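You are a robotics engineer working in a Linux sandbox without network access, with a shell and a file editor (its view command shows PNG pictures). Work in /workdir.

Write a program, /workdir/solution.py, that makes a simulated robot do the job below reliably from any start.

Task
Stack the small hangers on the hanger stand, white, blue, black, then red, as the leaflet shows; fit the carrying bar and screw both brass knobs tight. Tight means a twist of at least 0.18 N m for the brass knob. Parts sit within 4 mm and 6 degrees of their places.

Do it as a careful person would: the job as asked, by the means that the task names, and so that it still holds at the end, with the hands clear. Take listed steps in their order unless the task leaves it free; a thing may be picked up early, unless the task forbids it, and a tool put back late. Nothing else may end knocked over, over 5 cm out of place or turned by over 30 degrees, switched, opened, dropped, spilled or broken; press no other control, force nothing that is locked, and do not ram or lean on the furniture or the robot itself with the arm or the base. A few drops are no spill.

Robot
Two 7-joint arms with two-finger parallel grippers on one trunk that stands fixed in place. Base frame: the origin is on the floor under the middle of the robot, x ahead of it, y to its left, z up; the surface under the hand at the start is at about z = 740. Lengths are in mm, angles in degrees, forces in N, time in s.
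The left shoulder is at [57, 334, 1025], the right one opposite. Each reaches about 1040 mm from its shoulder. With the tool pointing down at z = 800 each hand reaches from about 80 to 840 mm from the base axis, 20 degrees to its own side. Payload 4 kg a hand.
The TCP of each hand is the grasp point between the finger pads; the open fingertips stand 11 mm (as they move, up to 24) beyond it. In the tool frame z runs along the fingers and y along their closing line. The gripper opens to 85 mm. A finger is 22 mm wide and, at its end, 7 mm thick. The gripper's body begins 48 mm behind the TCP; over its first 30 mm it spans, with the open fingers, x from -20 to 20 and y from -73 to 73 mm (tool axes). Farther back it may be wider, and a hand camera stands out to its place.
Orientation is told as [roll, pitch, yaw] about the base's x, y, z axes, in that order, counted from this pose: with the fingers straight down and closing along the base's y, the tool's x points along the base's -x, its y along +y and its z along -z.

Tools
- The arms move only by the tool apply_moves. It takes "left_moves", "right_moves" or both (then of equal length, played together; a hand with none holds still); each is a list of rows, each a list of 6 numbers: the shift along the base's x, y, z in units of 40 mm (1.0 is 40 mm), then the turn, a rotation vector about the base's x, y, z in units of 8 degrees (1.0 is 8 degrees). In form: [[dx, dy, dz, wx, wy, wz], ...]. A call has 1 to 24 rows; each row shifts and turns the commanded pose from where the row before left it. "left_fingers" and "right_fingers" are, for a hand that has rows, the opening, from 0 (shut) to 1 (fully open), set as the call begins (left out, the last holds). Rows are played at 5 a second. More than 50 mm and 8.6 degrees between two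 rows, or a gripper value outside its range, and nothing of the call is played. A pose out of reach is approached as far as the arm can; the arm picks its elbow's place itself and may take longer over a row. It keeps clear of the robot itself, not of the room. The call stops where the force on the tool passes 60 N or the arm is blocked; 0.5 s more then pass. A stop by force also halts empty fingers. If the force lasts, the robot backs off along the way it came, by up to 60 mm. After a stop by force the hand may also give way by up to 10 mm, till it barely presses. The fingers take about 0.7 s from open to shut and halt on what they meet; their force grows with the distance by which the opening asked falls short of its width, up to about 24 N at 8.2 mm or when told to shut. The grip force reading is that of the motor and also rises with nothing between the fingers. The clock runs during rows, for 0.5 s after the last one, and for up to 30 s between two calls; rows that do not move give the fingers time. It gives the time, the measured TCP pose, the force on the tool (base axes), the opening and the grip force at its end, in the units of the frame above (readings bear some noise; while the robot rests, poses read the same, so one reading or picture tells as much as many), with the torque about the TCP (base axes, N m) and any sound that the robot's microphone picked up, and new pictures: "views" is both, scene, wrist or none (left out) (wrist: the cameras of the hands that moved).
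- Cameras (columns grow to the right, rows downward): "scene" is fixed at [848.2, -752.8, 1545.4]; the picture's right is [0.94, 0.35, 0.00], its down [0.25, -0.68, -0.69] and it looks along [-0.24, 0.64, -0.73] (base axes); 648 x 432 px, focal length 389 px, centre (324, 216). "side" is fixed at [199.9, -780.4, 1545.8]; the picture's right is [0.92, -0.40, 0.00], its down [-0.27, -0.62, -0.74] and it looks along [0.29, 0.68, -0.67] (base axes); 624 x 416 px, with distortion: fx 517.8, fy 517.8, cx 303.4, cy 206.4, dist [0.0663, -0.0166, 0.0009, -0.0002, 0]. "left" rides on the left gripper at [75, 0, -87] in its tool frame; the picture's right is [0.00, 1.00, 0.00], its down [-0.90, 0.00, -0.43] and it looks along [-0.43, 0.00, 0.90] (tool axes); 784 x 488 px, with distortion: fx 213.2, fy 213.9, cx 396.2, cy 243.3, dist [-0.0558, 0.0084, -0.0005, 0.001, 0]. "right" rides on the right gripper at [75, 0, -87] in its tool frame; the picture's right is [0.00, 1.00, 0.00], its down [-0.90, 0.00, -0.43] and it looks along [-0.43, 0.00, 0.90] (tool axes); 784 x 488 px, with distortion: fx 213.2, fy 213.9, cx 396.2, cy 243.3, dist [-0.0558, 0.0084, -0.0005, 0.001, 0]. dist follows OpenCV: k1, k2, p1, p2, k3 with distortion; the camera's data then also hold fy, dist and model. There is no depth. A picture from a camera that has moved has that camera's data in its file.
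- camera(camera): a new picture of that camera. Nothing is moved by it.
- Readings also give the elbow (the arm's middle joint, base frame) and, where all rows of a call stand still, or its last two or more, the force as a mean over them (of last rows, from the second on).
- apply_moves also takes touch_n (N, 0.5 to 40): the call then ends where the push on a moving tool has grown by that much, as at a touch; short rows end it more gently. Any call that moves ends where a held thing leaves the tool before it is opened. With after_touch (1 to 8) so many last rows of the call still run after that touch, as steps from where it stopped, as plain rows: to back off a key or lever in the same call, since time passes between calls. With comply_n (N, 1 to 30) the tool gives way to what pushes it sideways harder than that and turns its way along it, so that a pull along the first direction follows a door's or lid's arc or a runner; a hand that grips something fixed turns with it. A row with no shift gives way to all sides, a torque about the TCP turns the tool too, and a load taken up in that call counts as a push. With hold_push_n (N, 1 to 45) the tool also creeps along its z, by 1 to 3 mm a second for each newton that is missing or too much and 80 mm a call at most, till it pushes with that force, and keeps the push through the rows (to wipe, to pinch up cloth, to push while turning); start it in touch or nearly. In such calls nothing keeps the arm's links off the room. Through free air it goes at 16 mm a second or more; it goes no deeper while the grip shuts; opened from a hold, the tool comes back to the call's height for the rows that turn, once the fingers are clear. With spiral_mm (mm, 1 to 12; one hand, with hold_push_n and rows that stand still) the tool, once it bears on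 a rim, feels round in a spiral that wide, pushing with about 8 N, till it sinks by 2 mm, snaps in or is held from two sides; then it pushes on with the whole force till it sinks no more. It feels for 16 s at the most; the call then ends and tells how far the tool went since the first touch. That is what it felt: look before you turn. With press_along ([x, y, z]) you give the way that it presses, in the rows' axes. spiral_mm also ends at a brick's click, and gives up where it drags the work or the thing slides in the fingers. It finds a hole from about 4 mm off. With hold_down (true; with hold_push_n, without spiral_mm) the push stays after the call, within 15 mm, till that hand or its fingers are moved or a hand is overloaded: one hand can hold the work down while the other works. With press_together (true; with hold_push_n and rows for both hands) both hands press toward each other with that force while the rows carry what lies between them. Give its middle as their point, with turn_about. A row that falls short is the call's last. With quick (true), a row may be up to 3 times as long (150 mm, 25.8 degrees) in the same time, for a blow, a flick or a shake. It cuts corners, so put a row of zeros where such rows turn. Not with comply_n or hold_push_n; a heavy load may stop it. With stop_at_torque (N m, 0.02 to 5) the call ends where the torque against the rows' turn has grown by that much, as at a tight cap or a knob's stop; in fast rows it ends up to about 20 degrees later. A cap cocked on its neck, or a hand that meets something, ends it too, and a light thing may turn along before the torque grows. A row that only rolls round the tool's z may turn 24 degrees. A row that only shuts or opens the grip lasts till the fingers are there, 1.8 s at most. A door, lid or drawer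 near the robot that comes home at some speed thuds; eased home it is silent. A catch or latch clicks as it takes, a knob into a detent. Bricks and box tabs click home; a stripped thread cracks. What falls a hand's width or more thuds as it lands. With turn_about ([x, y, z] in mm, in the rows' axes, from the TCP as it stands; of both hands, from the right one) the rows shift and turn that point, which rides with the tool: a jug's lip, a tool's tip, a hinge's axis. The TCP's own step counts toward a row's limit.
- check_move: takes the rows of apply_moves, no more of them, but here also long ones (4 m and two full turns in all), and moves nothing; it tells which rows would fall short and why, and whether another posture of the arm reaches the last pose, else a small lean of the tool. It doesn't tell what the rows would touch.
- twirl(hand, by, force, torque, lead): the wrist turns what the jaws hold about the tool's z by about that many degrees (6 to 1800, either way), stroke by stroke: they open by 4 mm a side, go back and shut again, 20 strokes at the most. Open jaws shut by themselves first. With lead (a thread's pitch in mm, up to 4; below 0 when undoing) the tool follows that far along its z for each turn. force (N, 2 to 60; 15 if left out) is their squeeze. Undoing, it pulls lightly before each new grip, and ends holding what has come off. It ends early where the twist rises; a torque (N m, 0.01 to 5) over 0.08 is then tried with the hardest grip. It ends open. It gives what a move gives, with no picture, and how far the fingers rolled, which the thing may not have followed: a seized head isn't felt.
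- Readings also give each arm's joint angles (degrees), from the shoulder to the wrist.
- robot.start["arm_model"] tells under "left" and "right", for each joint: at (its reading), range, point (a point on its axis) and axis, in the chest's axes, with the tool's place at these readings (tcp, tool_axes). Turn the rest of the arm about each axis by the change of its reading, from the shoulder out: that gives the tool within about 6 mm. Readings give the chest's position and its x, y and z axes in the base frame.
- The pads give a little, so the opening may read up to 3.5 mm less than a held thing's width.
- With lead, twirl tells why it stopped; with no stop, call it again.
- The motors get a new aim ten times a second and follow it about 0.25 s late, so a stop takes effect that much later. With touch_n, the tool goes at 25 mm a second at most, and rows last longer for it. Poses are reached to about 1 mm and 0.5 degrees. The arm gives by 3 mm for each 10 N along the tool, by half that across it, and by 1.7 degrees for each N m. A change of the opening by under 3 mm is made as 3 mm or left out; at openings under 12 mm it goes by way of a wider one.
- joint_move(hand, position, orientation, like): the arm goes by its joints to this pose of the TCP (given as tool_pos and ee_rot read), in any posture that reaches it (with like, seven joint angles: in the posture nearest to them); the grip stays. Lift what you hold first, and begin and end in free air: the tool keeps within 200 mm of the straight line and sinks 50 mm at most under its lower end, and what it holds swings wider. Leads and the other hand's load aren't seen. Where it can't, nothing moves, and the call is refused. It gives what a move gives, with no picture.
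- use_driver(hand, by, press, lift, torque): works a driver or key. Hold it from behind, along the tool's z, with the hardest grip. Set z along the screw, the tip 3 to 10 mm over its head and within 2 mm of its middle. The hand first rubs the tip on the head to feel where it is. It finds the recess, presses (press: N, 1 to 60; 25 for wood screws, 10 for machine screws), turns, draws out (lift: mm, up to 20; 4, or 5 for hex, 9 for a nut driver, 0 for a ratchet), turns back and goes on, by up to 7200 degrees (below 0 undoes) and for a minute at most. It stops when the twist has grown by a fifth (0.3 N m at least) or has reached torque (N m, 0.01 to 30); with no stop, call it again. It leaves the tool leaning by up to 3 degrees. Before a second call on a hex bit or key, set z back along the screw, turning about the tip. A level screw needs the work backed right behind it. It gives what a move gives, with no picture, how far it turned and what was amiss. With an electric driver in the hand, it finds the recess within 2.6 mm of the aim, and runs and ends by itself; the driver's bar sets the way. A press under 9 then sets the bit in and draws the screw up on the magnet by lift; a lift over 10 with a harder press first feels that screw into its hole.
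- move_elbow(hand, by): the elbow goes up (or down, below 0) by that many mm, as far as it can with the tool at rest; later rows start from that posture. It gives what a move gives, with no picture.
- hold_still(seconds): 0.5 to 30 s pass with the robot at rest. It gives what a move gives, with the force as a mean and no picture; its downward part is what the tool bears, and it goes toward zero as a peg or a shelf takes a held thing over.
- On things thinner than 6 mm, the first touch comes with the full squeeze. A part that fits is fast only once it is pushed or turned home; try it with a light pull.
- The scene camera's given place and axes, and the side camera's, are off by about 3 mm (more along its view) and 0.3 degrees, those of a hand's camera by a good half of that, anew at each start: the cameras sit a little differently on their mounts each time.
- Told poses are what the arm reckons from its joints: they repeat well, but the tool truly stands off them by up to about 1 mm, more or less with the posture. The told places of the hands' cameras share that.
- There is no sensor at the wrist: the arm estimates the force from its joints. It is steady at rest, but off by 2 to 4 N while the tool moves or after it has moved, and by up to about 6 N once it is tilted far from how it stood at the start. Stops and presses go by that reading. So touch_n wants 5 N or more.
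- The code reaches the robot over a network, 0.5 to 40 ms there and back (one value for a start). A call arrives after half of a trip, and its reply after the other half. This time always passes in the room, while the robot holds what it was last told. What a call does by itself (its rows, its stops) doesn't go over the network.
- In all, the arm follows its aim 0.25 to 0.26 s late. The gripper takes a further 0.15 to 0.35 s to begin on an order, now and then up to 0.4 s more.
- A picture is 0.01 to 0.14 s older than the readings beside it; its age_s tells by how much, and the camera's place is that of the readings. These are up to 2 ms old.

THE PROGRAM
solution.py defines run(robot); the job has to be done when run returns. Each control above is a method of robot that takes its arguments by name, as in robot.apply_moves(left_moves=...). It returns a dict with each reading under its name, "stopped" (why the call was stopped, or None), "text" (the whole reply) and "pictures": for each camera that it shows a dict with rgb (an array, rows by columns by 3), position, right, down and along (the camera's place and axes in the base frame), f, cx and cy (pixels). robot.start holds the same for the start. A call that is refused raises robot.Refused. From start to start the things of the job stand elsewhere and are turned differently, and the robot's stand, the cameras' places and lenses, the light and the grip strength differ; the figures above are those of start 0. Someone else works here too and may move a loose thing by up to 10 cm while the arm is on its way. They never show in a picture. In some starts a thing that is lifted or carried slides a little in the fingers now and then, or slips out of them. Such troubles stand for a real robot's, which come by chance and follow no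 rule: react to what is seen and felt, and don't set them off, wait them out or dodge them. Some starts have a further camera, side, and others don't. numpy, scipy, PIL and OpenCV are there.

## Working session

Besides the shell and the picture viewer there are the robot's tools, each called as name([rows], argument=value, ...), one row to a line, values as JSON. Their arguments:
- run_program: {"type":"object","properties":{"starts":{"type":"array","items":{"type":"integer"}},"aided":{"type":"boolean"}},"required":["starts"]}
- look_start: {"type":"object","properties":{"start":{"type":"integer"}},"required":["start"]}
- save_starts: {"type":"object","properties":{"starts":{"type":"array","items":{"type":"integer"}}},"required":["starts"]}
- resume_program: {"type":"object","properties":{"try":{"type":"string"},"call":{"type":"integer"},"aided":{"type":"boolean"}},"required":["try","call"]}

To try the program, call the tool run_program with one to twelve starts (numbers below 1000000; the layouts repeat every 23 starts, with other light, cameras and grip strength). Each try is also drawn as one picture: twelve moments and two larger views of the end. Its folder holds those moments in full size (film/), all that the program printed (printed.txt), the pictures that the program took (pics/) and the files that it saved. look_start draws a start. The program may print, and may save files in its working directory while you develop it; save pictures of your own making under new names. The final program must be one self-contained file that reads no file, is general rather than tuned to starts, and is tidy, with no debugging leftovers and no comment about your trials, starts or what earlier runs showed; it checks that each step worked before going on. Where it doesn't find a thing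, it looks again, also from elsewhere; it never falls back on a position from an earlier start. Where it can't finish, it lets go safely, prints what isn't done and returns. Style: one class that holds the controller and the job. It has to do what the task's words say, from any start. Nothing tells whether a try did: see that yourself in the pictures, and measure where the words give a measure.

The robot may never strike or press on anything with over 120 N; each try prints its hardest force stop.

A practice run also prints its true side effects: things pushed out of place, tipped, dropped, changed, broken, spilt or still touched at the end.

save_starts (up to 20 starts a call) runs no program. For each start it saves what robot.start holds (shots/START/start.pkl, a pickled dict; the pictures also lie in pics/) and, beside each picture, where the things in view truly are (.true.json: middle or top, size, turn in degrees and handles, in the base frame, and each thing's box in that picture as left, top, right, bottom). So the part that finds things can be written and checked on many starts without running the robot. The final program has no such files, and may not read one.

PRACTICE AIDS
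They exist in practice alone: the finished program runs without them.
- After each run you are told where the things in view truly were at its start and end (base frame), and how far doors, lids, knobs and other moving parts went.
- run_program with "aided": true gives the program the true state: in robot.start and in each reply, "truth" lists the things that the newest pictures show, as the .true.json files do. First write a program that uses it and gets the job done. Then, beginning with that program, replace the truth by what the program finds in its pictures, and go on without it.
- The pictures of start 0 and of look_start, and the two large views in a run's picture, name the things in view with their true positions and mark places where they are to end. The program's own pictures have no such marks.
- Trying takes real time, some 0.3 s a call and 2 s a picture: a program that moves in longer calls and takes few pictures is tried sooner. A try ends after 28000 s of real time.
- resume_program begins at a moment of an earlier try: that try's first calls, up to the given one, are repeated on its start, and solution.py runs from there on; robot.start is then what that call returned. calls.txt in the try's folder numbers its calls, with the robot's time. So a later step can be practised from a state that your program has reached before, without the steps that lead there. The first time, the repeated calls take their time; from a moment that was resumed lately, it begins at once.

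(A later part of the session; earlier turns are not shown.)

```bash
cd /workdir && cat src/f_find.py src/d_move.py
```

```text
    # ------------------------------------------------------------------ finding things

    def find_room(self, views):
        """Finds the wall at the table's left end and the leaflet behind the parts."""
        maps = [self.flatten(view, 9) for view in views]
        step = sum(np.linalg.norm(np.gradient(tone, axis=1), axis=-1) * cv2.erode(weight, np.ones((1, 5)))
                   for tone, weight in maps) / (sum(weight for _, weight in maps) + 1e-5)
        edge = np.median(cv2.dilate(step, np.ones((1, 5)))[(MAP_X > 300) & (MAP_X < 950)], 0) * (MAP_Y > 480)
        self.wall = MAP_Y[edge.argmax()] + 10 if edge.max() > .04 else MAP_Y[-1]
        allowed = (MAP_X[:, None] > 750) & (np.abs(MAP_Y) < 350)
        f, score = self.match('leaflet', self.colour_map(views, 'paper'), allowed, range(-110, -69, 2))
        if score > .4:
            self.where['leaflet'] = f

    def find(self, name, views, reach=np.inf, fallen=False):
        """Looks for a part within `reach` of where it was. Notes and returns its frame, or None."""
        kind, known = self.kind(name), self.where.get(name)
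        cells = self.cells(5)
        allowed = np.float32((cells[..., 0] > 240) & (cells[..., 1] < self.wall) & (cells[..., 1] > -560))
        if known is not None:
            away = np.linalg.norm(cells[..., :2] - known[:2, 3], axis=-1)
            allowed *= (away < reach) * (1 - np.minimum(away, 200) / 2000)
        for other, f in self.where.items():
            if other == 'leaflet':
                allowed *= self.distance(other, f, cells) > 5
            elif other != name and kind == self.kind(other) == 'knob':
                allowed *= np.linalg.norm(cells[..., :2] - self.place(f, MIDDLE[kind])[:2], axis=-1) > 20
        bare = self.distance('stand', self.where['stand'], cells) > 5 if name == 'bar' else 1
        top = [name, *(part for part in self.seated if part in HANGERS and name == 'stand')][-1]
        height = round(self.seated[top][2, 3]) + 9 if top != name else 9
        rough, score = self.match(self.kind(top), self.colour_map(views, self.colour(top), height), allowed * bare)
        fits = [self.fit(name, f, views, ON_TABLE) for f in (known, rough if score > .25 else None) if f is not None]
        best = max(fits, key=self.merit, default=(None, 0, 0))
        if known is not None and 1.1 * self.merit(fits[0]) > self.merit(best):
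            best = fits[0]
        if kind == 'knob' and known is not None and self.lean(known) > 20 and fits[0][2] > .6:
            best = fits[0]          # from one side, a knob that has tipped over looks much like an upright one
        if fallen and (kind == 'knob' or best[2] < .8):
            best = max([best, *self.fallen_fits(name, views, allowed)], key=self.merit)
        f, count, share = best
        if share < .45 or count < (12 if kind == 'knob' else 50):
            return None
        self.note(name, f)
        return self.where[name]

    def fallen_fits(self, name, views, allowed):
        """Fits of a part that may have tipped over or landed on something, marked down against a level one."""
        kind = self.kind(name)
        matches = [(*self.match(kind, self.colour_map(views, self.colour(name), rise + 9), allowed), rise)
                   for rise in (0, 20, 45, 70, 108)]
        for rough, _, rise in sorted(matches, key=lambda match: match[1] * (1 if match[2] else 1.2))[-2:]:
            rough, pivot = self.frame(z=rise) @ rough, self.frame(*MIDDLE[kind])
            if kind == 'knob':
                starts = [self.knob_at(rough, lean, yaw) for lean in KNOB_LIES
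                          for yaw in range(0, 360 if lean % 180 else 1, 40)]
                fits = [self.fit(name, f, views, np.add(TIPPED, (0, 0, 8 * (rise > 0), 0, 0, 0))) for f in starts]
            else:
                tilts = itertools.product((0, -15, 15) if kind == 'hanger' else (0, 90), (0, -12, 12))
                starts = [rough @ pivot @ self.frame(0, 0, 0, *tilt) @ np.linalg.inv(pivot) for tilt in tilts]
                fits = [self.fit(name, f, views, PROPPED, along=False, radii=(10, 8, 6, 5, 4, 3, 2, 1.5))
                        for f in starts]
                fits = [self.fit(name, max(fits, key=self.merit)[0], views, PROPPED)]
                rim = self.shapes[kind]['rim'] @ fits[0][0][2, :2] + fits[0][0][2, 3] - TABLE
                if rim.min() < -8 or rim.max() < 7:     # it would lie in the table, or on nothing
                    fits = []
                if kind == 'bar' and rise <= 20:
                    side = self.bar_on_side(rough)
                    fits.append(self.fit(name, side, views, ON_TABLE, [side @ self.frame(z=z) for z in (0, -6, 6)]))
            yield from ((f, count * .93, share) for f, count, share in fits)

    def examine(self, name):
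        """Looks at a knob from close by and from three sides, to learn how it has come to lie."""
        middle = self.place(self.where[name], MIDDLE['knob'])
        hand, views = min(HANDS, key=lambda h: np.linalg.norm(middle - self.shoulder[h])), []
        others = {other: f for other, f in self.where.items() if other != name}
        turn, out, high, pitch, yaw = np.array(list(itertools.product(
            (0, -30, 30), (95, 50, 0), (145, 185, 240), (0, -20, 20), range(0, 360, 30)))).T
        tools = np.array([self.tool((0, 0, 0, 0, *tilt)) for tilt in zip(pitch, yaw)])
        for side in (60, 180, 300):
            eyes = np.c_[out * np.cos(np.radians(side + turn)), out * np.sin(np.radians(side + turn)), high]
            tools[:, :3, 3] = middle + eyes - tools[:, :3, :3] @ self.mount[hand][:3, 3]
            poses, cameras = self.unwrapped(hand, self.poses_of(tools)), tools @ self.mount[hand]
            strain, facing = self.strain(hand, poses), -(cameras[:, :3, 2] * eyes).sum(1) / np.hypot(out, high)
            for i in np.argsort((np.abs(turn) + np.abs(pitch) + high - out) / 100 + strain - 2 * facing):
                if (strain[i] < 1 and facing[i] > .75 and self.room(poses[i:i + 1], 85)[0] > 16
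                        and self.in_sight(dict(self.lens[hand], frame=cameras[i]), middle[None], others)[0]):
                    self.travel(hand, poses[i], 85)
                    views.append(self.look(hand))
                    break
        if not views or self.find(name, views, 130, True) is None:
            raise RuntimeError(f'the {name} cannot be made out')

    def locate(self, name, hand, reach):
        """Finds a part anew from where the hand is."""
        found = self.find(name, [self.look(hand)], reach)
        if found is None:
            raise RuntimeError(f'the {name} is not where it was')
        return found

    def note(self, name, f):
        """Notes where a part lies, as flat on the table if it nearly is; what sits on the stand goes with it."""
        if name == 'stand' or self.lean(f) < (15 if name in KNOBS else 2) and f[2, 3] < TABLE + 5:
            spot = np.array(MIDDLE.get(self.kind(name), (0, 0, SHOULDER)))
            f = self.frame(*self.place(f, spot)[:2], TABLE, yaw=self.heading(f)) @ self.frame(*-spot[:2])
        elif name == 'bar' and self.lean(f) > 70 and f[2, 3] < TABLE + 20:
            f = self.bar_on_side(f)
        self.where[name] = f
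        if name == 'stand':
            self.where.update({part: f @ seat for part, seat in self.seated.items()})

    def in_seat(self, name, seat, views, slack=4):
        """Whether the pictures show a part in its seat; a knob may stand up to `slack` over it."""
        goal, kind = self.where['stand'] @ seat, self.kind(name)
        if kind == 'knob':
            starts = [goal, self.frame(z=8) @ goal]
            f, _, share = self.fit(name, goal, views, (2, 2, 4, .1, .1, .1), starts, tuple(self.where))
            return share > .45 and (np.abs(f[:3, 3] - goal[:3, 3]) < (4, 4, slack)).all()
        face = self.shapes[kind]['rim'] - 4 * self.shapes[kind]['normals']
        face = self.place(goal, np.c_[face, np.full(len(face), HEIGHT[kind])])
        for view in views:
            seen = self.in_sight(view, face, {'stand': self.where['stand']})
            like = self.likeness(self.tones(view, face[None])[0, seen], self.colour(name))
            if seen.mean() > .3 and like.mean() > (.9 if kind == 'bar' else .45):
                return True
        return False

    def survey(self):
        """Looks over the whole table with both hands and finds the stand and all that isn't on it yet."""
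        views = []
        for places in (((470, 240, 1040, 0), (670, 240, 1010, -20)), ((380, 330, 990, 10), (600, 80, 1020, -10))):
            for hand in HANDS:
                replies = []
                for x, y, z, pitch in places:
                    self.follow(hand, self.unwrapped(hand, (x, y * SIDE[hand], z, 0, pitch, 30 * SIDE[hand])), 85)
                    self.move(hand, rest=1, views='wrist')
                    replies.append(self.last)
                self.park(hand)
                if hand not in self.mount:
                    self.calibrate(hand, replies)
                views += [self.make_view(reply, hand) for reply in replies]
                self.lens[hand] = views[-1]
            self.find_room(views)
            self.where = {name: f for name, f in self.where.items() if name in self.seated or name not in ORDER}
            due, missing = self.undone()[0], ['stand']
            if self.find('stand', views) is not None:
                for name in [name for name in ('bar',) + HANGERS + KNOBS if name not in self.seated]:
                    upset = bool(self.setbacks) and name in (due, *KNOBS)
                    if self.find(name, views, fallen=upset) is None and not upset:
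                        self.find(name, views, fallen=True)
                    if name == due and name in self.setbacks:
                        self.check_seat(name, views)
                missing = [name for name in ORDER if name not in self.where]
            if not missing:
                return
        if 'stand' in missing or due in missing:
            raise RuntimeError('cannot find: ' + ', '.join(missing))

    def check_seat(self, name, views):
        """Takes a part as seated if it came to lie in its seat when something went wrong."""
        for post in self.free_posts():
            seat = self.seat(name, post)
            goal = self.where['stand'] @ seat
            if name in KNOBS:
                there = self.in_seat(name, seat, views, 12)
            else:
                found = self.where.get(name, goal)
                if name == 'bar':       # it may also have stayed on top of one stud or both
                    starts = [goal @ self.frame(z=z, pitch=pitch) for z, pitch in ((0, 0), (13, 6), (13, -6), (26, 0))]
                    found = self.fit(name, goal, views, PROPPED, starts, along=False)[0]
                away, turn = self.apart(name, goal, found)
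                votes = [self.in_seat(name, seat, [view]) for view in views]
                there = away < 12 and turn < 4 and np.mean(votes) >= .5
            if there:
                self.seated[name], self.where[name] = seat, goal
                return

    def measure_load(self, view, needed=True):
        """Finds how the part sits in the fingers now. Returns its frame, or None if it isn't seen."""
        name, held = self.load
        tips = np.linalg.inv(held) @ self.frame(z=TIP - 4)
        pads = self.frame(*tips[:3, 3], yaw=self.heading(tips @ self.frame(yaw=90)) - 90)
        prior = view['tool'] @ held
        slides = [(0, 0, z, roll, pitch) for z, roll, pitch in itertools.product((0, -5), (0, 7, -7), (0, 7, -7))]
        slides += [(x, 0, 0, 0, pitch) for x, pitch in itertools.product((-6, 6, -12, 12), (0, -5, 5))]
        starts = [prior @ pads @ self.frame(*slide) @ np.linalg.inv(pads) for slide in slides]
        f, count, share = self.fit(name, prior, [view], IN_HAND[self.kind(name)], starts, tuple(self.where), pivot=pads)
        if share > .25:
            self.load, view['load'] = (name, np.linalg.inv(view['tool']) @ f), {name: f}
            return f
        if needed:
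            raise RuntimeError(f'the {name} is not seen in the hand')
        return None

    def viewpoint(self, hand, pose):
        """A pose near this one, turned alike, from which the camera sees both posts past the hand and its load."""
        stand, back = self.where['stand'], self.frame(yaw=pose[5])[:3, :3]
        marks = self.place(stand, [(x, y, z) for x in (POST, -POST) for y in (-10, 10) for z in (60, 80, 100, 125)])
        best, least = pose, np.inf
        for shift in itertools.product((0, 60, 120, 170, -60), (0, 45, -45, 90, -90), (25, 65)):
            there = pose + np.r_[back @ shift, 0, 0, 0]
            strain = self.strain(hand, there[None])[0]
            if strain <= 1 and self.room(there[None], 30, load=self.load)[0] > 12:
                view = dict(self.lens[hand], frame=self.tool(there) @ self.mount[hand])
                others = {self.load[0]: self.tool(there) @ self.load[1]}
                seen = self.in_sight(view, marks, others, 5).reshape(2, -1).mean(1)
                cost = np.linalg.norm(shift) / 250 + strain / 5 - 2 * seen.min() - seen.max()
                if cost < least:
                    best, least = there, cost
        return best

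    # ------------------------------------------------------------------ moving

    def call(self, control, **arguments):
        self.last = getattr(self.robot, control)(**arguments)
        return self.last['stopped']

    def posture(self, hand, poses):
        """With the elbow up: the arm's unused length, the wrist's bend, and its twist (unwrapped like the yaw)."""
        upper, fore, reach = self.links[hand]
        axes = Rotation.from_euler('xyz', poses[:, 3:], degrees=True).as_matrix()
        camera, back = -axes[:, :, 0], axes[:, :, 2]
        arm = poses[:, :3] + back * reach - self.shoulder[hand]
        length = np.linalg.norm(arm, axis=1)[:, None]
        along = arm / length
        up = (0, 0, 1) - along * along[:, 2:]
        foot = (upper ** 2 - fore ** 2 + length ** 2) / 2 / length
        rise = np.sqrt(np.maximum(upper ** 2 - foot ** 2, 0))
        forearm = (arm - foot * along - rise * up / np.linalg.norm(up, axis=1)[:, None]) / fore
        bend = np.degrees(np.arccos(np.clip(-(forearm * back).sum(1), -1, 1)))
        twist = np.degrees(np.arctan2((np.cross(forearm, camera) * back).sum(1), (forearm * camera).sum(1)))
        rough = poses[:, 5] + 180 - np.degrees(np.arctan2(arm[:, 1], arm[:, 0]))
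        return upper + fore - length[:, 0], bend, -SIDE[hand] * (rough + self.wrap(twist - rough))

    def unwrapped(self, hand, poses, twist=0.0):
        """The same poses, with the yaw on the turn at which the last joint stands nearest to `twist`."""
        poses = np.array(poses, float)
        flat = poses.reshape(-1, 6)
        flat[:, 5] += 360 * SIDE[hand] * np.round((self.posture(hand, flat)[2] - twist) / 360)
        return poses

    def pose(self, hand):
        return self.unwrapped(hand, self.read_pose(self.last, hand), self.last[hand + '_joint angles'][6])

    def pose_for(self, hand, tool):
        return self.unwrapped(hand, self.poses_of(tool)[0])

    def strain(self, hand, poses):
        """How awkward poses are for the arm: 0 when easy, 1 at the most that it should be asked."""
        spare, bend, twist = self.posture(hand, poses)
        outward = 140 if hand == 'left' else 155        # the elbow swings out as the last joint nears its end
        to_other = np.linalg.norm(poses[:, :2] - self.parked(HANDS[hand == 'left'])[:2], axis=1)
        return np.max([0 * spare, (48 - spare) / 40, (spare - 420) / 40, (42 - bend) / 20, (bend - 97) / 15,
                       (twist - outward + 50) / 50, (-twist - 105) / 50, (330 - to_other) / 100], 0)

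    def room(self, poses, gap, skip=(), load=None):
        """For each pose, the least distance of the hand and its load from the things around and the wall."""
        tip = np.interp(gap, (0, 34, 60, 85), (24, 23.4, 19.5, 11))
        balls = [(x, side * y, z, 0) for x in (-11, -4, 4, 11) for y in (gap / 2, gap / 2 + 7)
                 for z in (tip, tip - 14) for side in (1, -1)]
        balls += [(0, side * y, z, r) for side in (1, -1)
                  for y, z, r in ((gap / 2 + 9, tip - 32, 11), (gap / 3 + 27, tip - 50, 16), (gap / 4 + 40, -48, 16))]
        balls = np.r_[balls, HAND_BALLS]
        if load:
            kind = self.kind(load[0])
            rim = self.shapes[kind]['rim'][::8]
            for z in (0, HEIGHT[kind]):
                balls = np.r_[balls, np.c_[self.place(load[1], np.c_[rim, np.full(len(rim), z)]), np.zeros(len(rim))]]
        axes = Rotation.from_euler('xyz', poses[:, 3:], degrees=True).as_matrix() * (-1, 1, -1)
        points = poses[:, None, :3] + balls[:, :3] @ axes.transpose(0, 2, 1)
        d = np.minimum(self.wall - points[..., 1], 8 * (points[..., 2] - balls[:, 3] - TABLE) + balls[:, 3])
        for name, f in self.where.items():
            if name not in skip:
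                d = np.minimum(d, self.distance(name, f, points) - (8 if name == 'leaflet' else 0))
        return (d - balls[:, 3]).min(1)

    @staticmethod
    def steps(path, length, angle):
        """Poses along a path, at most so far apart."""
        poses = [path[0]]
        for a, b in zip(path, path[1:]):
            n = int(np.ceil(max(np.linalg.norm(b[:3] - a[:3]) / length, np.linalg.norm(b[3:] - a[3:]) / angle, 1e-6)))
            poses += [a + (b - a) * (i + 1) / n for i in range(n)]
        return np.array(poses)

    def rows(self, poses):
        turns = Rotation.from_euler('xyz', poses[:, 3:], degrees=True)
        turns = (turns[1:] * turns[:-1].inv()).as_rotvec(degrees=True)
        return np.c_[np.diff(poses[:, :3], axis=0) / 40, turns / 8].tolist()

    def move(self, hand, *path, pace=40, gap=None, rest=0, **how):
        """Moves through the poses in straight lines. Returns whether a touch ended it."""
        rows = self.rows(self.steps([self.pose(hand), *path], pace, 8)) if path else []
        rows += [[0.0] * 6] * rest
        if gap is not None:
            how[hand + '_fingers'] = gap / 85
        for i in range(0, len(rows), 24):
            stopped = self.call('apply_moves', **{hand + '_moves': rows[i:i + 24]}, **how)
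            if stopped and 'touch_n' in how and 'as was asked' in stopped:
                return True
            if stopped:
                raise RuntimeError(f'the {hand} arm stopped: {stopped}')
        return False

    def shifted(self, hand, x=0.0, y=0.0, z=0.0):
        return self.pose(hand) + (x, y, z, 0, 0, 0)

    def settle(self, hand, pose):
        """Comes down to a pose in two steps, so that the second takes out the error of the first."""
        self.move(hand, pose + (0, 0, 4, 0, 0, 0), pace=15, rest=1)
        self.move(hand, pose, pace=15, rest=1)
        if (np.abs(pose - self.pose(hand)) > (2, 2, 3, 1.5, 1.5, 1)).any():
            raise RuntimeError(f'the {hand} hand does not reach its aim')

    def grip(self, hand, gap):
        self.move(hand, gap=gap, rest=5)
        return self.last[hand + '_finger_gap']

    def holds(self, hand):
        return self.load is not None and self.last[hand + '_finger_gap'] > WIDTH[self.kind(self.load[0])] - 4

    def route(self, hand, goal, gap):
        """Poses that lead to the goal within the arm's reach and clear of everything."""
        start = self.pose(hand)
        ends, small = np.array([start, goal]), self.load is not None and self.load[0] in KNOBS
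        at_ends = self.room(ends, gap, load=self.load) - 2
        limit = max(1.1, self.strain(hand, ends).max() + .05)

        def above(pose, z, inward):
            toward = self.shoulder[hand][:2] - pose[:2]
            return np.r_[pose[:2] + toward * inward / np.linalg.norm(toward), max(z, pose[2]), pose[3:]]

        def trouble(path):
            poses = self.steps(path, 12, 5)
            away = np.linalg.norm(poses[:, None, :2] - ends[:, :2], axis=-1)
            margin = np.minimum((at_ends + away / 4).min(1), 32 if self.load else 15)
            overboard = max(0, min(330, *ends[:, 0]) - poses[:, 0].min()) if self.load else 0
            return (np.maximum(self.strain(hand, poses) - limit, 0).max() * 100 + overboard / 50
                    + np.maximum((margin - self.room(poses, gap, load=self.load)) / np.maximum(margin, 8), 0).max() * 8)

        def length(path):       # a knob is best not carried over the stand, where it could fall in among the hangers
            poses = self.steps(path, 20, 4)
            x, y, _ = self.place(np.linalg.inv(self.where['stand']), poses[:, :3]).T if small else (POST, 0, 0)
            return len(poses) + 8 * np.sum((np.abs(x) < POST - 30) & (y > -30) & (y < 95 - .45 * np.abs(x)))

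        def in_reach(path):
            rows = self.rows(self.steps(path, 250, 60))
            return 'fall short' not in self.robot.check_move(**{hand + '_moves': rows})['text']

        paths = [[start, goal]]
        for z, a, b in itertools.product((850, 925, 980), (0, 50, 130), (0, 50, 130)):
            paths.append([start, above(start, z, a), above(goal, z, b), goal])
            for x, y in ((520, 250), (450, 100)):
                turn = (x, SIDE[hand] * y, max(z, 925))
                paths.append(paths[-1][:2] + [np.r_[turn, start[3:]], np.r_[turn, goal[3:]]] + paths[-1][-2:])
        if small:
            for end, ys in itertools.product((190, -190), ((-50,), (30,), (100,), (100, -50), (-50, 100))):
                corners = self.place(self.where['stand'], [(end, y, 0) for y in ys])[:, :2]
                middle = np.r_[ends[:, 2].max(), ends[:, 3:].mean(0)]
                paths.append([start, *(np.r_[corner, middle] for corner in corners), goal])
        second_best = []
        for path in sorted(paths, key=length):
            bad = trouble(path)
            if bad == 0 and in_reach(path):
                return path[1:]
            if 0 < bad < 5:
                second_best.append((bad, path))
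        for _, path in sorted(second_best, key=lambda option: option[0]):
            if in_reach(path):
                return path[1:]
        raise RuntimeError(f'there is no clear way for the {hand} hand')

    def travel(self, hand, goal, gap=None):
        """Takes a hand to a pose in free air, after the other one has made way."""
        other = HANDS[hand == 'left']
        if np.linalg.norm(self.pose(other)[:3] - self.parked(other)[:3]) > 50:
            self.park(other)
        self.follow(hand, goal, gap)

    def follow(self, hand, goal, gap):
        """Goes the route in short legs, minding the elbow between them."""
        for _ in range(2):
            path = self.route(hand, goal, max(self.last[hand + '_finger_gap'], gap or 0))
            poses = self.steps([self.pose(hand), *path], 30 if self.load else 40, 7.5)[1:]
            for leg in np.array_split(poses, (len(poses) + 7) // 8):
                self.move(hand, *leg, pace=45, gap=gap, rest=1)
                self.mind_elbow(hand)
            if (np.abs(goal - self.pose(hand)) < (8, 8, 8, 3, 3, 3)).all():
                return
        raise RuntimeError(f'the {hand} hand does not reach its aim')

    def parked(self, hand):
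        y = min(470, self.wall - 105) if hand == 'left' else -480
        return self.unwrapped(hand, (290, y, 1080, 0, 0, 190 * SIDE[hand]))

    def mind_elbow(self, hand):
        """Brings the elbow up when it has drifted sideways, and turns back a shoulder that is wound round."""
        pose, joints, elbow = self.pose(hand), self.last[hand + '_joint angles'], self.last[hand + '_elbow']
        twist = self.posture(hand, pose[None])[2][0]
        x, y, _ = self.place(self.tool(pose), (0, 0, -self.links[hand][2])) - self.shoulder[hand]
        aside = (elbow - self.shoulder[hand]) @ (-y, x, 0) / np.hypot(x, y)
        if min(abs(joints[0]), abs(joints[2])) > 70 and abs(twist) < 160 and pose[2] > 980 and not self.load:
            self.call('joint_move', hand=hand, position=list(pose[:3]), orientation=list(self.wrap(pose[3:])),
                      like=[0, 0, 0, joints[3], 0, joints[5], twist])
        elif abs(aside) > 90 or aside > 30 and elbow[1] > self.wall - 190:
            self.call('move_elbow', hand=hand, by=150)

    def park(self, hand):
        self.follow(hand, self.parked(hand), 30)

    def look(self, hand):
        self.move(hand, rest=1, views='wrist')
        if self.load and not self.holds(hand):
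            raise RuntimeError(f'the {self.load[0]} has left the hand')
        self.lens[hand] = self.make_view(self.last, hand)
        return self.lens[hand]
```

```bash
cd /workdir && cat src/c_see.py src/b_geom.py | head -420
```

```text
    # ------------------------------------------------------------------ seeing

    @staticmethod
    def project(view, points):
        """Pixel coordinates of points; far outside the picture for those behind or beside the camera."""
        c = (points - view['frame'][:3, 3]) @ view['frame'][:3, :3]
        depth = np.maximum(c[..., 2], 1e-3)
        x, y = np.clip(c[..., 0] / depth, -4, 4), np.clip(c[..., 1] / depth, -4, 4)
        k1, k2, p1, p2, k3 = view['dist']
        r2 = x * x + y * y
        k = 1 + r2 * (k1 + r2 * (k2 + r2 * k3))
        return np.stack([view['f'] * (x * k + 2 * p1 * x * y + p2 * (r2 + 2 * x * x)) + view['cx'],
                         view['fy'] * (y * k + p1 * (r2 + 2 * y * y) + 2 * p2 * x * y) + view['cy']], -1)

    @staticmethod
    def sample(image, uv, how=cv2.INTER_LINEAR):
        uv = np.clip(uv, -9, 9999).astype(np.float32)
        return cv2.remap(image, uv[..., 0], uv[..., 1], how)

    @staticmethod
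    def camera_frame(picture):
        f = np.eye(4)
        f[:3] = np.c_[picture['right'], picture['down'], picture['along'], picture['position']]
        return f

    @staticmethod
    def read_pose(reply, hand):
        return np.r_[reply[hand + '_tool_pos'], reply[hand + '_ee_rot']].astype(float)

    @staticmethod
    def free_pixels(lens, size, gap):
        """1 where the gripper doesn't hide the scene from its own camera."""
        free = np.zeros(size, np.uint8)
        free[3:-3, 3:-3] = 1
        inner = .0041 * gap
        half = np.array([(inner - .015, .07), (inner + .15, .07), (inner + .19, .29), (1.4 * inner + .38, .29),
                         (1.9, 1.2), (0, 1.2), (0, .6), (1.25 * inner - .015, .6), (inner - .015, .25)])
        for side in (1, -1):
            cv2.fillPoly(free, [np.int32(half * (side * lens['f'], lens['fy']) + (lens['cx'], lens['cy']))], 0)
        return free

    def shows(self, view, points):
        """Which points fall on the view's usable pixels."""
        height, width = view['free'].shape
        u, v = np.clip(self.project(view, points).round(), 0, (width - 1, height - 1)).astype(int).reshape(-1, 2).T
        return view['free'][v, u].reshape(points.shape[:-1]) > 0

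    def in_sight(self, view, points, others, margin=2):
        """Which points the view shows, with none of the other things in the way."""
        ray = view['frame'][:3, 3] - points
        reach = np.linalg.norm(ray, axis=1)[:, None]
        sight = points[:, None] + (ray / reach)[:, None] * np.minimum(np.arange(4, 260, 3), reach)[..., None]
        clear = self.shows(view, points)
        for name, f in others.items():
            clear &= self.distance(name, f, sight).min(1) > margin
        return clear

    def make_view(self, reply, hand):
        """A hand's picture with its camera frame, its colours in units of the table's, and its usable pixels."""
        view = {k: v for k, v in reply['pictures'][hand].items() if k in ('f', 'fy', 'cx', 'cy', 'dist')}
        view['tool'] = self.tool(self.read_pose(reply, hand))
        view['frame'] = view['tool'] @ self.mount[hand]
        rgb = reply['pictures'][hand]['rgb'].astype(np.float32) + 8
        view['free'] = self.free_pixels(view, rgb.shape[:2], reply[hand + '_finger_gap'])
        cells = self.cells(0)[20:-45, 45:-85]
        ray = view['frame'][:3, 3] - cells
        seen = self.shows(view, cells) & (ray[..., 2] > .35 * np.linalg.norm(ray, axis=-1))
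        table = self.sample(rgb, self.project(view, cells))[seen] if seen.sum() > 500 else rgb[view['free'] > 0]
        view['rgb'] = cv2.GaussianBlur(rgb / np.median(table, 0), (0, 0), .6)
        return view

    @staticmethod
    def cells(height):
        """The points of the map, so high over the table."""
        return np.stack(np.broadcast_arrays(MAP_X[:, None], MAP_Y, TABLE + height), -1)

    def tones(self, view, points):
        """How the lightness, red and blue that a view shows at a grid of points differ from the table's."""
        log = np.log(self.sample(view['rgb'], self.project(view, points)) + 1e-5)
        return np.stack([log.mean(-1), log[..., 0] - log[..., 1], log[..., 2] - log[..., 1]], -1)

    @staticmethod
    def likeness(tone, colour):
        """From 0 to 1, how much tones look like a colour."""
        def ramp(v, low, high):
            return np.clip((v - low) / (high - low), 0, 1)

        light, red, blue = np.moveaxis(tone, -1, 0)
        like = {'red': ramp(red, .25, .42), 'blue': ramp(blue - red, .55, .85), 'brass': ramp(-blue, .25, .55),
                'white': ramp(np.minimum(light + blue - red, 3 * light + .3), .25, .55),
                'paper': ramp(blue - red, .12, .28)}
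        like['black'] = ramp(1.5 * blue - light - 2 * red, .5, .9) * (1 - like['blue'])
        like['wood'] = ramp(2 * red + 1.6 * blue - light, .28, .5) * (1 - like['red']) * (1 - like['blue'])
        return like[colour]

    def flatten(self, view, height):
        """The view laid on the map: its tones with the uneven light taken out, and each cell's weight."""
        if height not in view:
            cells = self.cells(height)
            ray = view['frame'][:3, 3] - cells
            reach = np.linalg.norm(ray, axis=-1)
            seen = self.shows(view, cells) & (ray[..., 2] > .35 * reach)
            tone = self.tones(view, cells)
            bare = np.float32(seen * np.exp(-((tone / (.35, .07, .1)) ** 2).sum(-1)))
            light = cv2.blur(tone * bare[..., None], (41, 41)) / (cv2.blur(bare, (41, 41))[..., None] + .03)
            view[height] = tone - light, seen * (200 * ray[..., 2] / reach ** 2) ** 3
        return view[height]

    def colour_map(self, views, colour, height=9):
        """For each cell of the map: 1 where it shows this colour, -1 where it doesn't, 0 where it isn't seen."""
        maps = [self.flatten(view, height) for view in views]
        return (sum((2 * self.likeness(tone, colour) - 1) * weight for tone, weight in maps)
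                / (sum(weight for _, weight in maps) + 1e-5))

    def match(self, kind, evidence, allowed=None, headings=None):
        """The flat frame at which a part's outline best explains the map, and how well (1 at best)."""
        if headings is None:
            headings = {'knob': [0], 'bar': range(-180, 0, 3)}.get(kind, range(-180, 180, 3))
        n = {'knob': 10, 'leaflet': 78}.get(kind, 55)
        grid = np.stack(np.meshgrid(*[np.arange(n, -n - 1, -1) * CELL] * 2, indexing='ij'), -1)
        size = [fft.next_fast_len(s + n, True) for s in evidence.shape]
        spectrum = fft.rfft2(np.float32(evidence), size)
        best = (-1, None)
        for heading in headings:
            xy = grid @ self.frame(yaw=heading)[:2, :2]
            d = self.flat_distance(kind, xy)
            used = xy[..., 1] < (20 if kind == 'leaflet' else np.inf)
            inside, outside = used & (d < 0) & (d > -15), used & (d > 5) & (d < 14)
            pattern = np.float32(inside / inside.sum() - outside / outside.sum()) / 2
            score = fft.irfft2(spectrum * fft.rfft2(pattern, size), size)[n:n + len(MAP_X), n:n + len(MAP_Y)]
            score = score if allowed is None else score * allowed
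            i, j = np.unravel_index(score.argmax(), score.shape)
            if score[i, j] > best[0]:
                best = (score[i, j], self.frame(MAP_X[i], MAP_Y[j], TABLE, yaw=heading))
        return best[1], best[0]

    def hull_edges(self, view, f, body, bodies):
        """Points on the silhouette of a convex body among others (in its frame), and their normals in the picture."""
        uv = self.project(view, self.place(f, body))
        ring = cv2.convexHull(np.float32(uv), returnPoints=False).ravel()
        points, normals = [], []
        for a, b in zip(ring, np.roll(ring, -1)):
            step = uv[b] - uv[a]
            length = np.linalg.norm(step) + 1e-6
            n = int(np.clip(length / 2 + .7, 0, 40))
            points.append(body[a] + (np.arange(n)[:, None] + .5) / max(n, 1) * (body[b] - body[a]))
            normals.append(np.tile([step[1], -step[0]], (n, 1)) / length)
        points, normals = np.concatenate(points), np.concatenate(normals)
        for hull in (cv2.convexHull(np.float32(self.project(view, self.place(f, other)))) for other in bodies):
            outer = [cv2.pointPolygonTest(hull, tuple(p), True) < .5 for p in self.project(view, self.place(f, points))]
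            points, normals = points[outer], normals[outer]
        return points, normals

    def visible_edges(self, name, f, view, others):
        """The part's edges that the view shows: points in its frame, normals in the picture, colour contrast."""
        kind, colour = self.kind(name), self.colour(name)
        shape, eye = self.shapes[kind], (view['frame'][:3, 3] - f[:3, 3]) @ f[:3, :3]
        flat = kind not in ('knob', 'stud')
        groups = [(*self.hull_edges(view, f, body, [] if flat else shape['bodies']), ANY if flat else CONTRAST[colour])
                  for body in shape['bodies']]
        if kind == 'knob' and eye[2] < -.35 * np.linalg.norm(eye):
            groups.append((*self.hull_edges(view, f, shape['bore'], []), CONTRAST['bore']))
        if flat:
            rim, out = shape['rim'], shape['normals']
            hole = (np.hypot(np.abs(rim[:, 0]) - POST, rim[:, 1]) < 6) & (kind == 'bar')
            facing = ((eye[:2] - rim) * out).sum(1) > 0
            at_foot = (facing & (colour != 'white')) == (eye[2] > 0)
            rims = [(True, np.where(at_foot, 0, HEIGHT[kind]), CONTRAST[colour])]
            if kind == 'bar':       # its shine can make it lighter or darker than what lies behind it
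                rims = [(facing | (eye[2] > 0), HEIGHT[kind], ANY), (facing | (eye[2] < 0), 0, ANY)]
            for part, z, contrast in rims:
                points = np.c_[rim, np.broadcast_to(z, len(rim))]
                along = np.c_[-out[:, 1], out[:, 0], np.zeros(len(out))]
                step = self.project(view, self.place(f, points + along / 2)) - self.project(view, self.place(f, points))
                length = np.linalg.norm(step, axis=1) + 1e-9
                normals = step[:, ::-1] * (-1, 1) * np.sign(eye[2]) / length[:, None]
                pixels = np.cumsum(np.minimum(length * (1 + hole), 2))
                part = part & (np.diff(pixels // 2, prepend=0) > 0)
                groups.append((points[part], normals[part], contrast))
        points, normals = (np.concatenate([g[i] for g in groups]) for i in (0, 1))
        contrast = np.concatenate([np.tile(np.float32(g[2]), (len(g[0]), 1)) for g in groups])
        world = self.place(f, points)
        keep = self.in_sight(view, world, others)
        if flat:
            keep &= self.in_sight(view, world, {name: f}, -1)
        return points[keep], normals[keep], contrast[keep]

    def edge_offsets(self, view, uv, normals, contrast, radius):
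        """How far along each normal the picture's edge lies from the model's, in pixels, and how clear it is."""
        t = np.arange(-2 * radius - 2, 2 * radius + 2.1, .5)
        colours = self.sample(view['rgb'], uv[:, None] + t[:, None] * normals[:, None], cv2.INTER_CUBIC)
        drop = colours[:, :-3] - colours[:, 3:]
        t = t[:-3] + .75
        strength = np.where(contrast.any(1)[:, None], (drop * contrast[:, None]).sum(-1),
                            np.linalg.norm(drop * (1, 1, 1.4), axis=-1) / 2)
        left, mid, right = strength[:, :-2], strength[:, 1:-1], strength[:, 2:]
        peak = (mid >= left) & (mid > right)
        k = (peak * np.sqrt(np.clip(mid, 0, .25)) * np.exp(-(t[1:-1] / radius) ** 2 / 2)).argmax(1)
        left, mid, right, peak = (a[np.arange(len(k)), k] for a in (left, mid, right, peak))
        offset = t[k + 1] + .25 * (right - left) / np.maximum(2 * mid - left - right, 1e-6) * peak
        return offset, peak * np.clip((mid - .02) / .06, 0, 1)

    def align(self, views, edges, start, prior, spread, pivot=np.eye(4), radii=(5, 4, 3, 2, 1.5, 1.5, 1.5)):
        """Moves a frame till the model's edges lie on the pictures'.

        edges(frame, view) gives the edges. The frame stays within about `spread` (three shifts and three turns
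        in the axes of `pivot`, which rides on it) of `prior`. Returns the frame, the count of edges that agree
        and their share.
        """
        to_pivot, from_pivot = pivot, np.linalg.inv(pivot)
        nudges = [to_pivot @ self.frame(*d) @ from_pivot for d in np.eye(6) * .1]
        f, found, agree, total = start, None, 0, 0
        for step, radius in enumerate(radii):
            if step % 3 == 0:
                found = [(view, *edges(f, view)) for view in views]
            rows, offsets, clear = [np.zeros((0, 6))], [np.zeros(0)], [np.zeros(0)]
            for view, points, normals, contrast in found:
                if len(points):
                    uv = self.project(view, self.place(f, points))
                    moved = np.stack([self.project(view, self.place(f @ n, points)) for n in nudges], 1)
                    rows.append(((moved - uv[:, None]) * normals[:, None]).sum(-1) / .1)
                    offset, weight = self.edge_offsets(view, uv, normals, contrast, radius)
                    offsets.append(offset)
                    clear.append(weight)
            rows, offsets, clear = np.concatenate(rows), np.concatenate(offsets), np.concatenate(clear)
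            off = from_pivot @ np.linalg.inv(prior) @ f @ to_pivot
            off = np.r_[off[:3, 3], Rotation.from_matrix(off[:3, :3]).as_rotvec(degrees=True)]
            rows, off = np.c_[rows, np.ones(len(rows))], np.r_[off, 0]      # blur makes things look fatter or thinner
            stiff, change, rest = 1 / np.square((*spread, .6)), None, offsets
            for scale in (radius, radius / 2, radius / 3):
                weighted = rows.T * clear / (1 + (rest / scale) ** 2) ** 2 / 2
                change = np.linalg.solve(weighted @ rows + np.diag(stiff), weighted @ offsets - stiff * off)
                rest = offsets - rows @ change
            f = f @ to_pivot @ self.frame(*change[:6]) @ from_pivot
            agree, total = (clear * np.exp(-(rest / 1.2) ** 4)).sum(), len(rest)
        return f, agree, agree / max(total, 1)

    @staticmethod
    def merit(result):
        _, count, share = result
        return count * share ** .3

    def fit(self, name, prior, views, spread, starts=None, ignore=(), along=True, **how):
        """The best of the alignments of a part that begin at `starts`: its frame, and the count and share of edges."""
        def edges(f, view):
            riders = {part: f @ seat for part, seat in self.seated.items() if name == 'stand'}
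            things, groups = {**self.where, **riders, **view.get('load', {}), name: f}, []
            for part in (name, 'bar') if 'bar' in riders else (name,):      # the bar hides much of the stand
                others = {other: g for other, g in things.items() if other not in (part, *ignore)}
                points, normals, contrast = self.visible_edges(part, things[part], view, others)
                groups.append((self.place(np.linalg.inv(f) @ things[part], points), normals, contrast))
            return [np.concatenate(column) for column in zip(*groups)]

        how.setdefault('pivot', self.level_pivot(name, prior))
        fits = []
        for start in starts or [prior]:
            fits.append(self.align(views, edges, start, prior, spread, **how))
            if fits[-1][2] > .95:
                break
        best = max(fits, key=self.merit)
        if name != 'bar' or not along or best[2] > .9:
            return best
        how['radii'] = (3, 2, 1.5, 1.5)         # only its ends and holes tell the bar's place along itself
        fits += [self.align(views, edges, best[0] @ self.frame(x), prior @ self.frame(x), spread, **how)
                 for x in range(-36, 37, 3)]
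        return max(fits, key=lambda r: r[1] * (1 - .5 / max(r[2], .01))
                   - 3 * np.log1p((np.linalg.inv(prior) @ r[0])[0, 3] ** 2 / 4))

    def calibrate(self, hand, replies):
        """Finds where the hand's camera really sits, from its pictures of the open finger pads."""
        def edges(f, view):
            points, normals = [], []
            for side in (1, -1):
                for a, b in PAD_EDGES * (1, side, 1):
                    step = np.diff(self.project(view, self.place(f, [a, b])), axis=0)[0]
                    points.append(np.linspace(a, b, 10))
                    normals.append(np.tile(step[::-1] * (-side, side) / np.linalg.norm(step), (10, 1)))
            return np.concatenate(points), np.concatenate(normals), np.tile(np.float32([-.5, -.5, 0]), (80, 1))

        told = np.mean([np.linalg.inv(self.tool(self.read_pose(r, hand))) @ self.camera_frame(r['pictures'][hand])
                        for r in replies], 0)
        told[:3, :3] = Rotation.from_matrix(told[:3, :3]).as_matrix()
        self.mount[hand] = told
        views = [dict(self.make_view(r, hand), frame=told) for r in replies]
        fits = [self.align(views, edges, self.frame(x, y), np.eye(4), (4, 4, 4, .01, .01, .01))
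                for x, y in itertools.product((0, -3, 3), repeat=2)]
        shift, _, share = max(fits, key=lambda result: result[1])
        if share > .4:
            self.mount[hand] = np.linalg.inv(shift) @ told

    # ------------------------------------------------------------------ frames and shapes

    @staticmethod
    def frame(x=0.0, y=0.0, z=0.0, roll=0.0, pitch=0.0, yaw=0.0):
        f = np.eye(4)
        f[:3, :3] = Rotation.from_euler('xyz', [roll, pitch, yaw], degrees=True).as_matrix()
        f[:3, 3] = x, y, z
        return f

    @classmethod
    def tool(cls, pose):
        """The tool's frame at a hand pose."""
        return cls.frame(*pose) @ np.diag([-1.0, 1.0, -1.0, 1.0])

    @staticmethod
    def poses_of(tools):
        """The hand poses of tool frames, with the yaw still wrapped."""
        turns = Rotation.from_matrix(tools[..., :3, :3].reshape(-1, 3, 3) * (-1, 1, -1))
        return np.c_[tools[..., :3, 3].reshape(-1, 3), turns.as_euler('xyz', degrees=True)]

    @staticmethod
    def place(f, points):
        return np.asarray(points, float) @ f[:3, :3].T + f[:3, 3]

    @staticmethod
    def heading(f):
        return np.degrees(np.arctan2(f[1, 0], f[0, 0]))

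    @staticmethod
    def lean(f):
        return np.degrees(np.arccos(np.clip(f[2, 2], -1, 1)))

    @staticmethod
    def wrap(angle):
        return (angle + 180) % 360 - 180

    @staticmethod
    def kind(name):
        return 'hanger' if name in HANGERS else 'knob' if name in KNOBS else name

    @staticmethod
    def colour(name):
        return name if name in HANGERS else 'brass' if name in KNOBS else 'steel' if name == 'stud' else 'wood'

    def level_pivot(self, name, f):
        """The frame, in a part's, that sits at its middle and is level when the part is at f."""
        pivot = self.frame(*MIDDLE.get(self.kind(name), ()))
        pivot[:3, :3] = f[:3, :3].T @ self.frame(yaw=self.heading(f))[:3, :3]
        return pivot

    def knob_at(self, place, lean, yaw):
        """The frame of a knob that rests at a place with this lean toward the heading `yaw`."""
        return self.frame(*place[:2, 3], place[2, 3] + KNOB_LIES[lean], 0, lean, yaw) @ self.frame(z=-KNOB_LIES[0])

    def bar_on_side(self, f):
        """The frame of the bar when it stands on its narrow side, with its middle and heading as at f."""
        x, y, _ = self.place(f, MIDDLE['bar'])
        return self.frame(x, y, TABLE + WIDTH['bar'] / 2, 90, 0, self.heading(f)) @ self.frame(z=-HEIGHT['bar'] / 2)

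    @classmethod
    def make_shapes(cls):
        """For each kind of part: its flat outline (rim, normals, distance field) and its round bodies."""
        def arc(x, y, r, start, end):
            a = np.radians(np.linspace(start, end, 2 + int(abs(end - start) / 15)))
            return np.c_[x + r * np.cos(a), y + r * np.sin(a)]

        def body(x, *profile):
            return np.concatenate([np.c_[arc(x, 0, r, 0, 360), np.full(26, z)] for r, z in profile])

        outlines = {
            'hanger': [np.r_[arc(POST, 0, 17, -90, 66), [(19.7, 64.4), (4, 78), (4, 90)], arc(0, 114, 24, -40, 200),
                             [(-19.5, 103.6), (-15.4, 105.1)], arc(0, 114, 16, 200, -35),
                             [(-4, 94.3), (-4, 78), (-19.7, 64.4)], arc(-POST, 0, 17, 114, 270)],
                       np.r_[arc(POST, 0, 9, 66, -90), arc(-POST, 0, 9, 270, 114), [(-19.5, 56), (19.5, 56)]]],
            'bar': [np.array([(138, -12.8), (138, 12.8), (-138, 12.8), (-138, -12.8)]),
                    arc(POST, 0, 5, 360, 15), arc(-POST, 0, 5, 360, 15)],
            'stand': [np.r_[arc(133, -16, 10, -90, 0), [(143, 20), (30, 82), (-30, 82), (-143, 20)],
                            arc(-133, -16, 10, 180, 270)]],
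            'knob': [arc(0, 0, 14, 0, 345)],
            'stud': [arc(0, 0, 4, 0, 345)],
            'leaflet': [np.array([(210, 0), (210, 200), (-210, 200), (-210, 0.0)])]}
        bodies = {'stand': [body(x, (r, low), (r, high)) for x in (POST, -POST)
                            for r, low, high in ((8, PLATE, SHOULDER - 2), (4, SHOULDER, STUD))],
                  'knob': [body(0, (9, 0), (9, 4.8)),
                           body(0, (14, 4.8), (14, 16.8), (13.2, 19.2), (11, 21), (7.5, 22.3), (3, 22.9))],
                  'stud': [body(0, (4, 0), (4, 12), (3, 13))]}
        shapes = {}
        for kind, loops in outlines.items():
            rim, normals = [], []
            for loop in loops:
                for a, b in zip(loop, np.roll(loop, -1, 0)):
                    length = np.linalg.norm(b - a)
                    n = max(1, round(length))
                    rim.append(a + (np.arange(n)[:, None] + .5) / n * (b - a))
                    normals.append(np.tile([b[1] - a[1], a[0] - b[0]], (n, 1)) / length)
            solid = np.zeros((1001, 1001), np.uint8)
            cv2.fillPoly(solid, [np.round((loop[:, ::-1] + 250) * 32).astype(np.int32) for loop in loops], 1, shift=4)
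            outer, inner = (cv2.distanceTransform(area, cv2.DIST_L2, 5) for area in (1 - solid, solid))
            shapes[kind] = dict(rim=np.concatenate(rim), normals=np.concatenate(normals), field=(outer - inner) / 2,
                                bodies=bodies.get(kind, []))
        shapes['knob']['bore'] = body(0, (4.4, 0))
        return shapes

    def flat_distance(self, kind, xy):
        """How far points lie outside a part's outline, in its own plane."""
        near = np.clip(xy, -250, 250)
        i = np.round((near + 250) * 2).astype(int)
        return self.shapes[kind]['field'][i[..., 0], i[..., 1]] + np.abs(xy - near).max(-1)

    def distance(self, name, f, points):
        """About how far points lie from the part with frame f; below 0 inside it."""
        p, kind = (points - f[:3, 3]) @ f[:3, :3], self.kind(name)
        x, y, z = p[..., 0], p[..., 1], p[..., 2]
        if kind == 'leaflet':
            return np.maximum.reduce([.45 * z - .89 * y, np.abs(x) - 215, z - 270])
        d = np.maximum(self.flat_distance(kind, p[..., :2]), np.maximum(-z, z - HEIGHT[kind]))
        if kind == 'stand':
            r = np.hypot(np.abs(x) - POST, y)
            d = np.minimum.reduce([d, np.maximum(r - 8, z - SHOULDER), np.maximum(r - 4, z - STUD)])
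        return d
```

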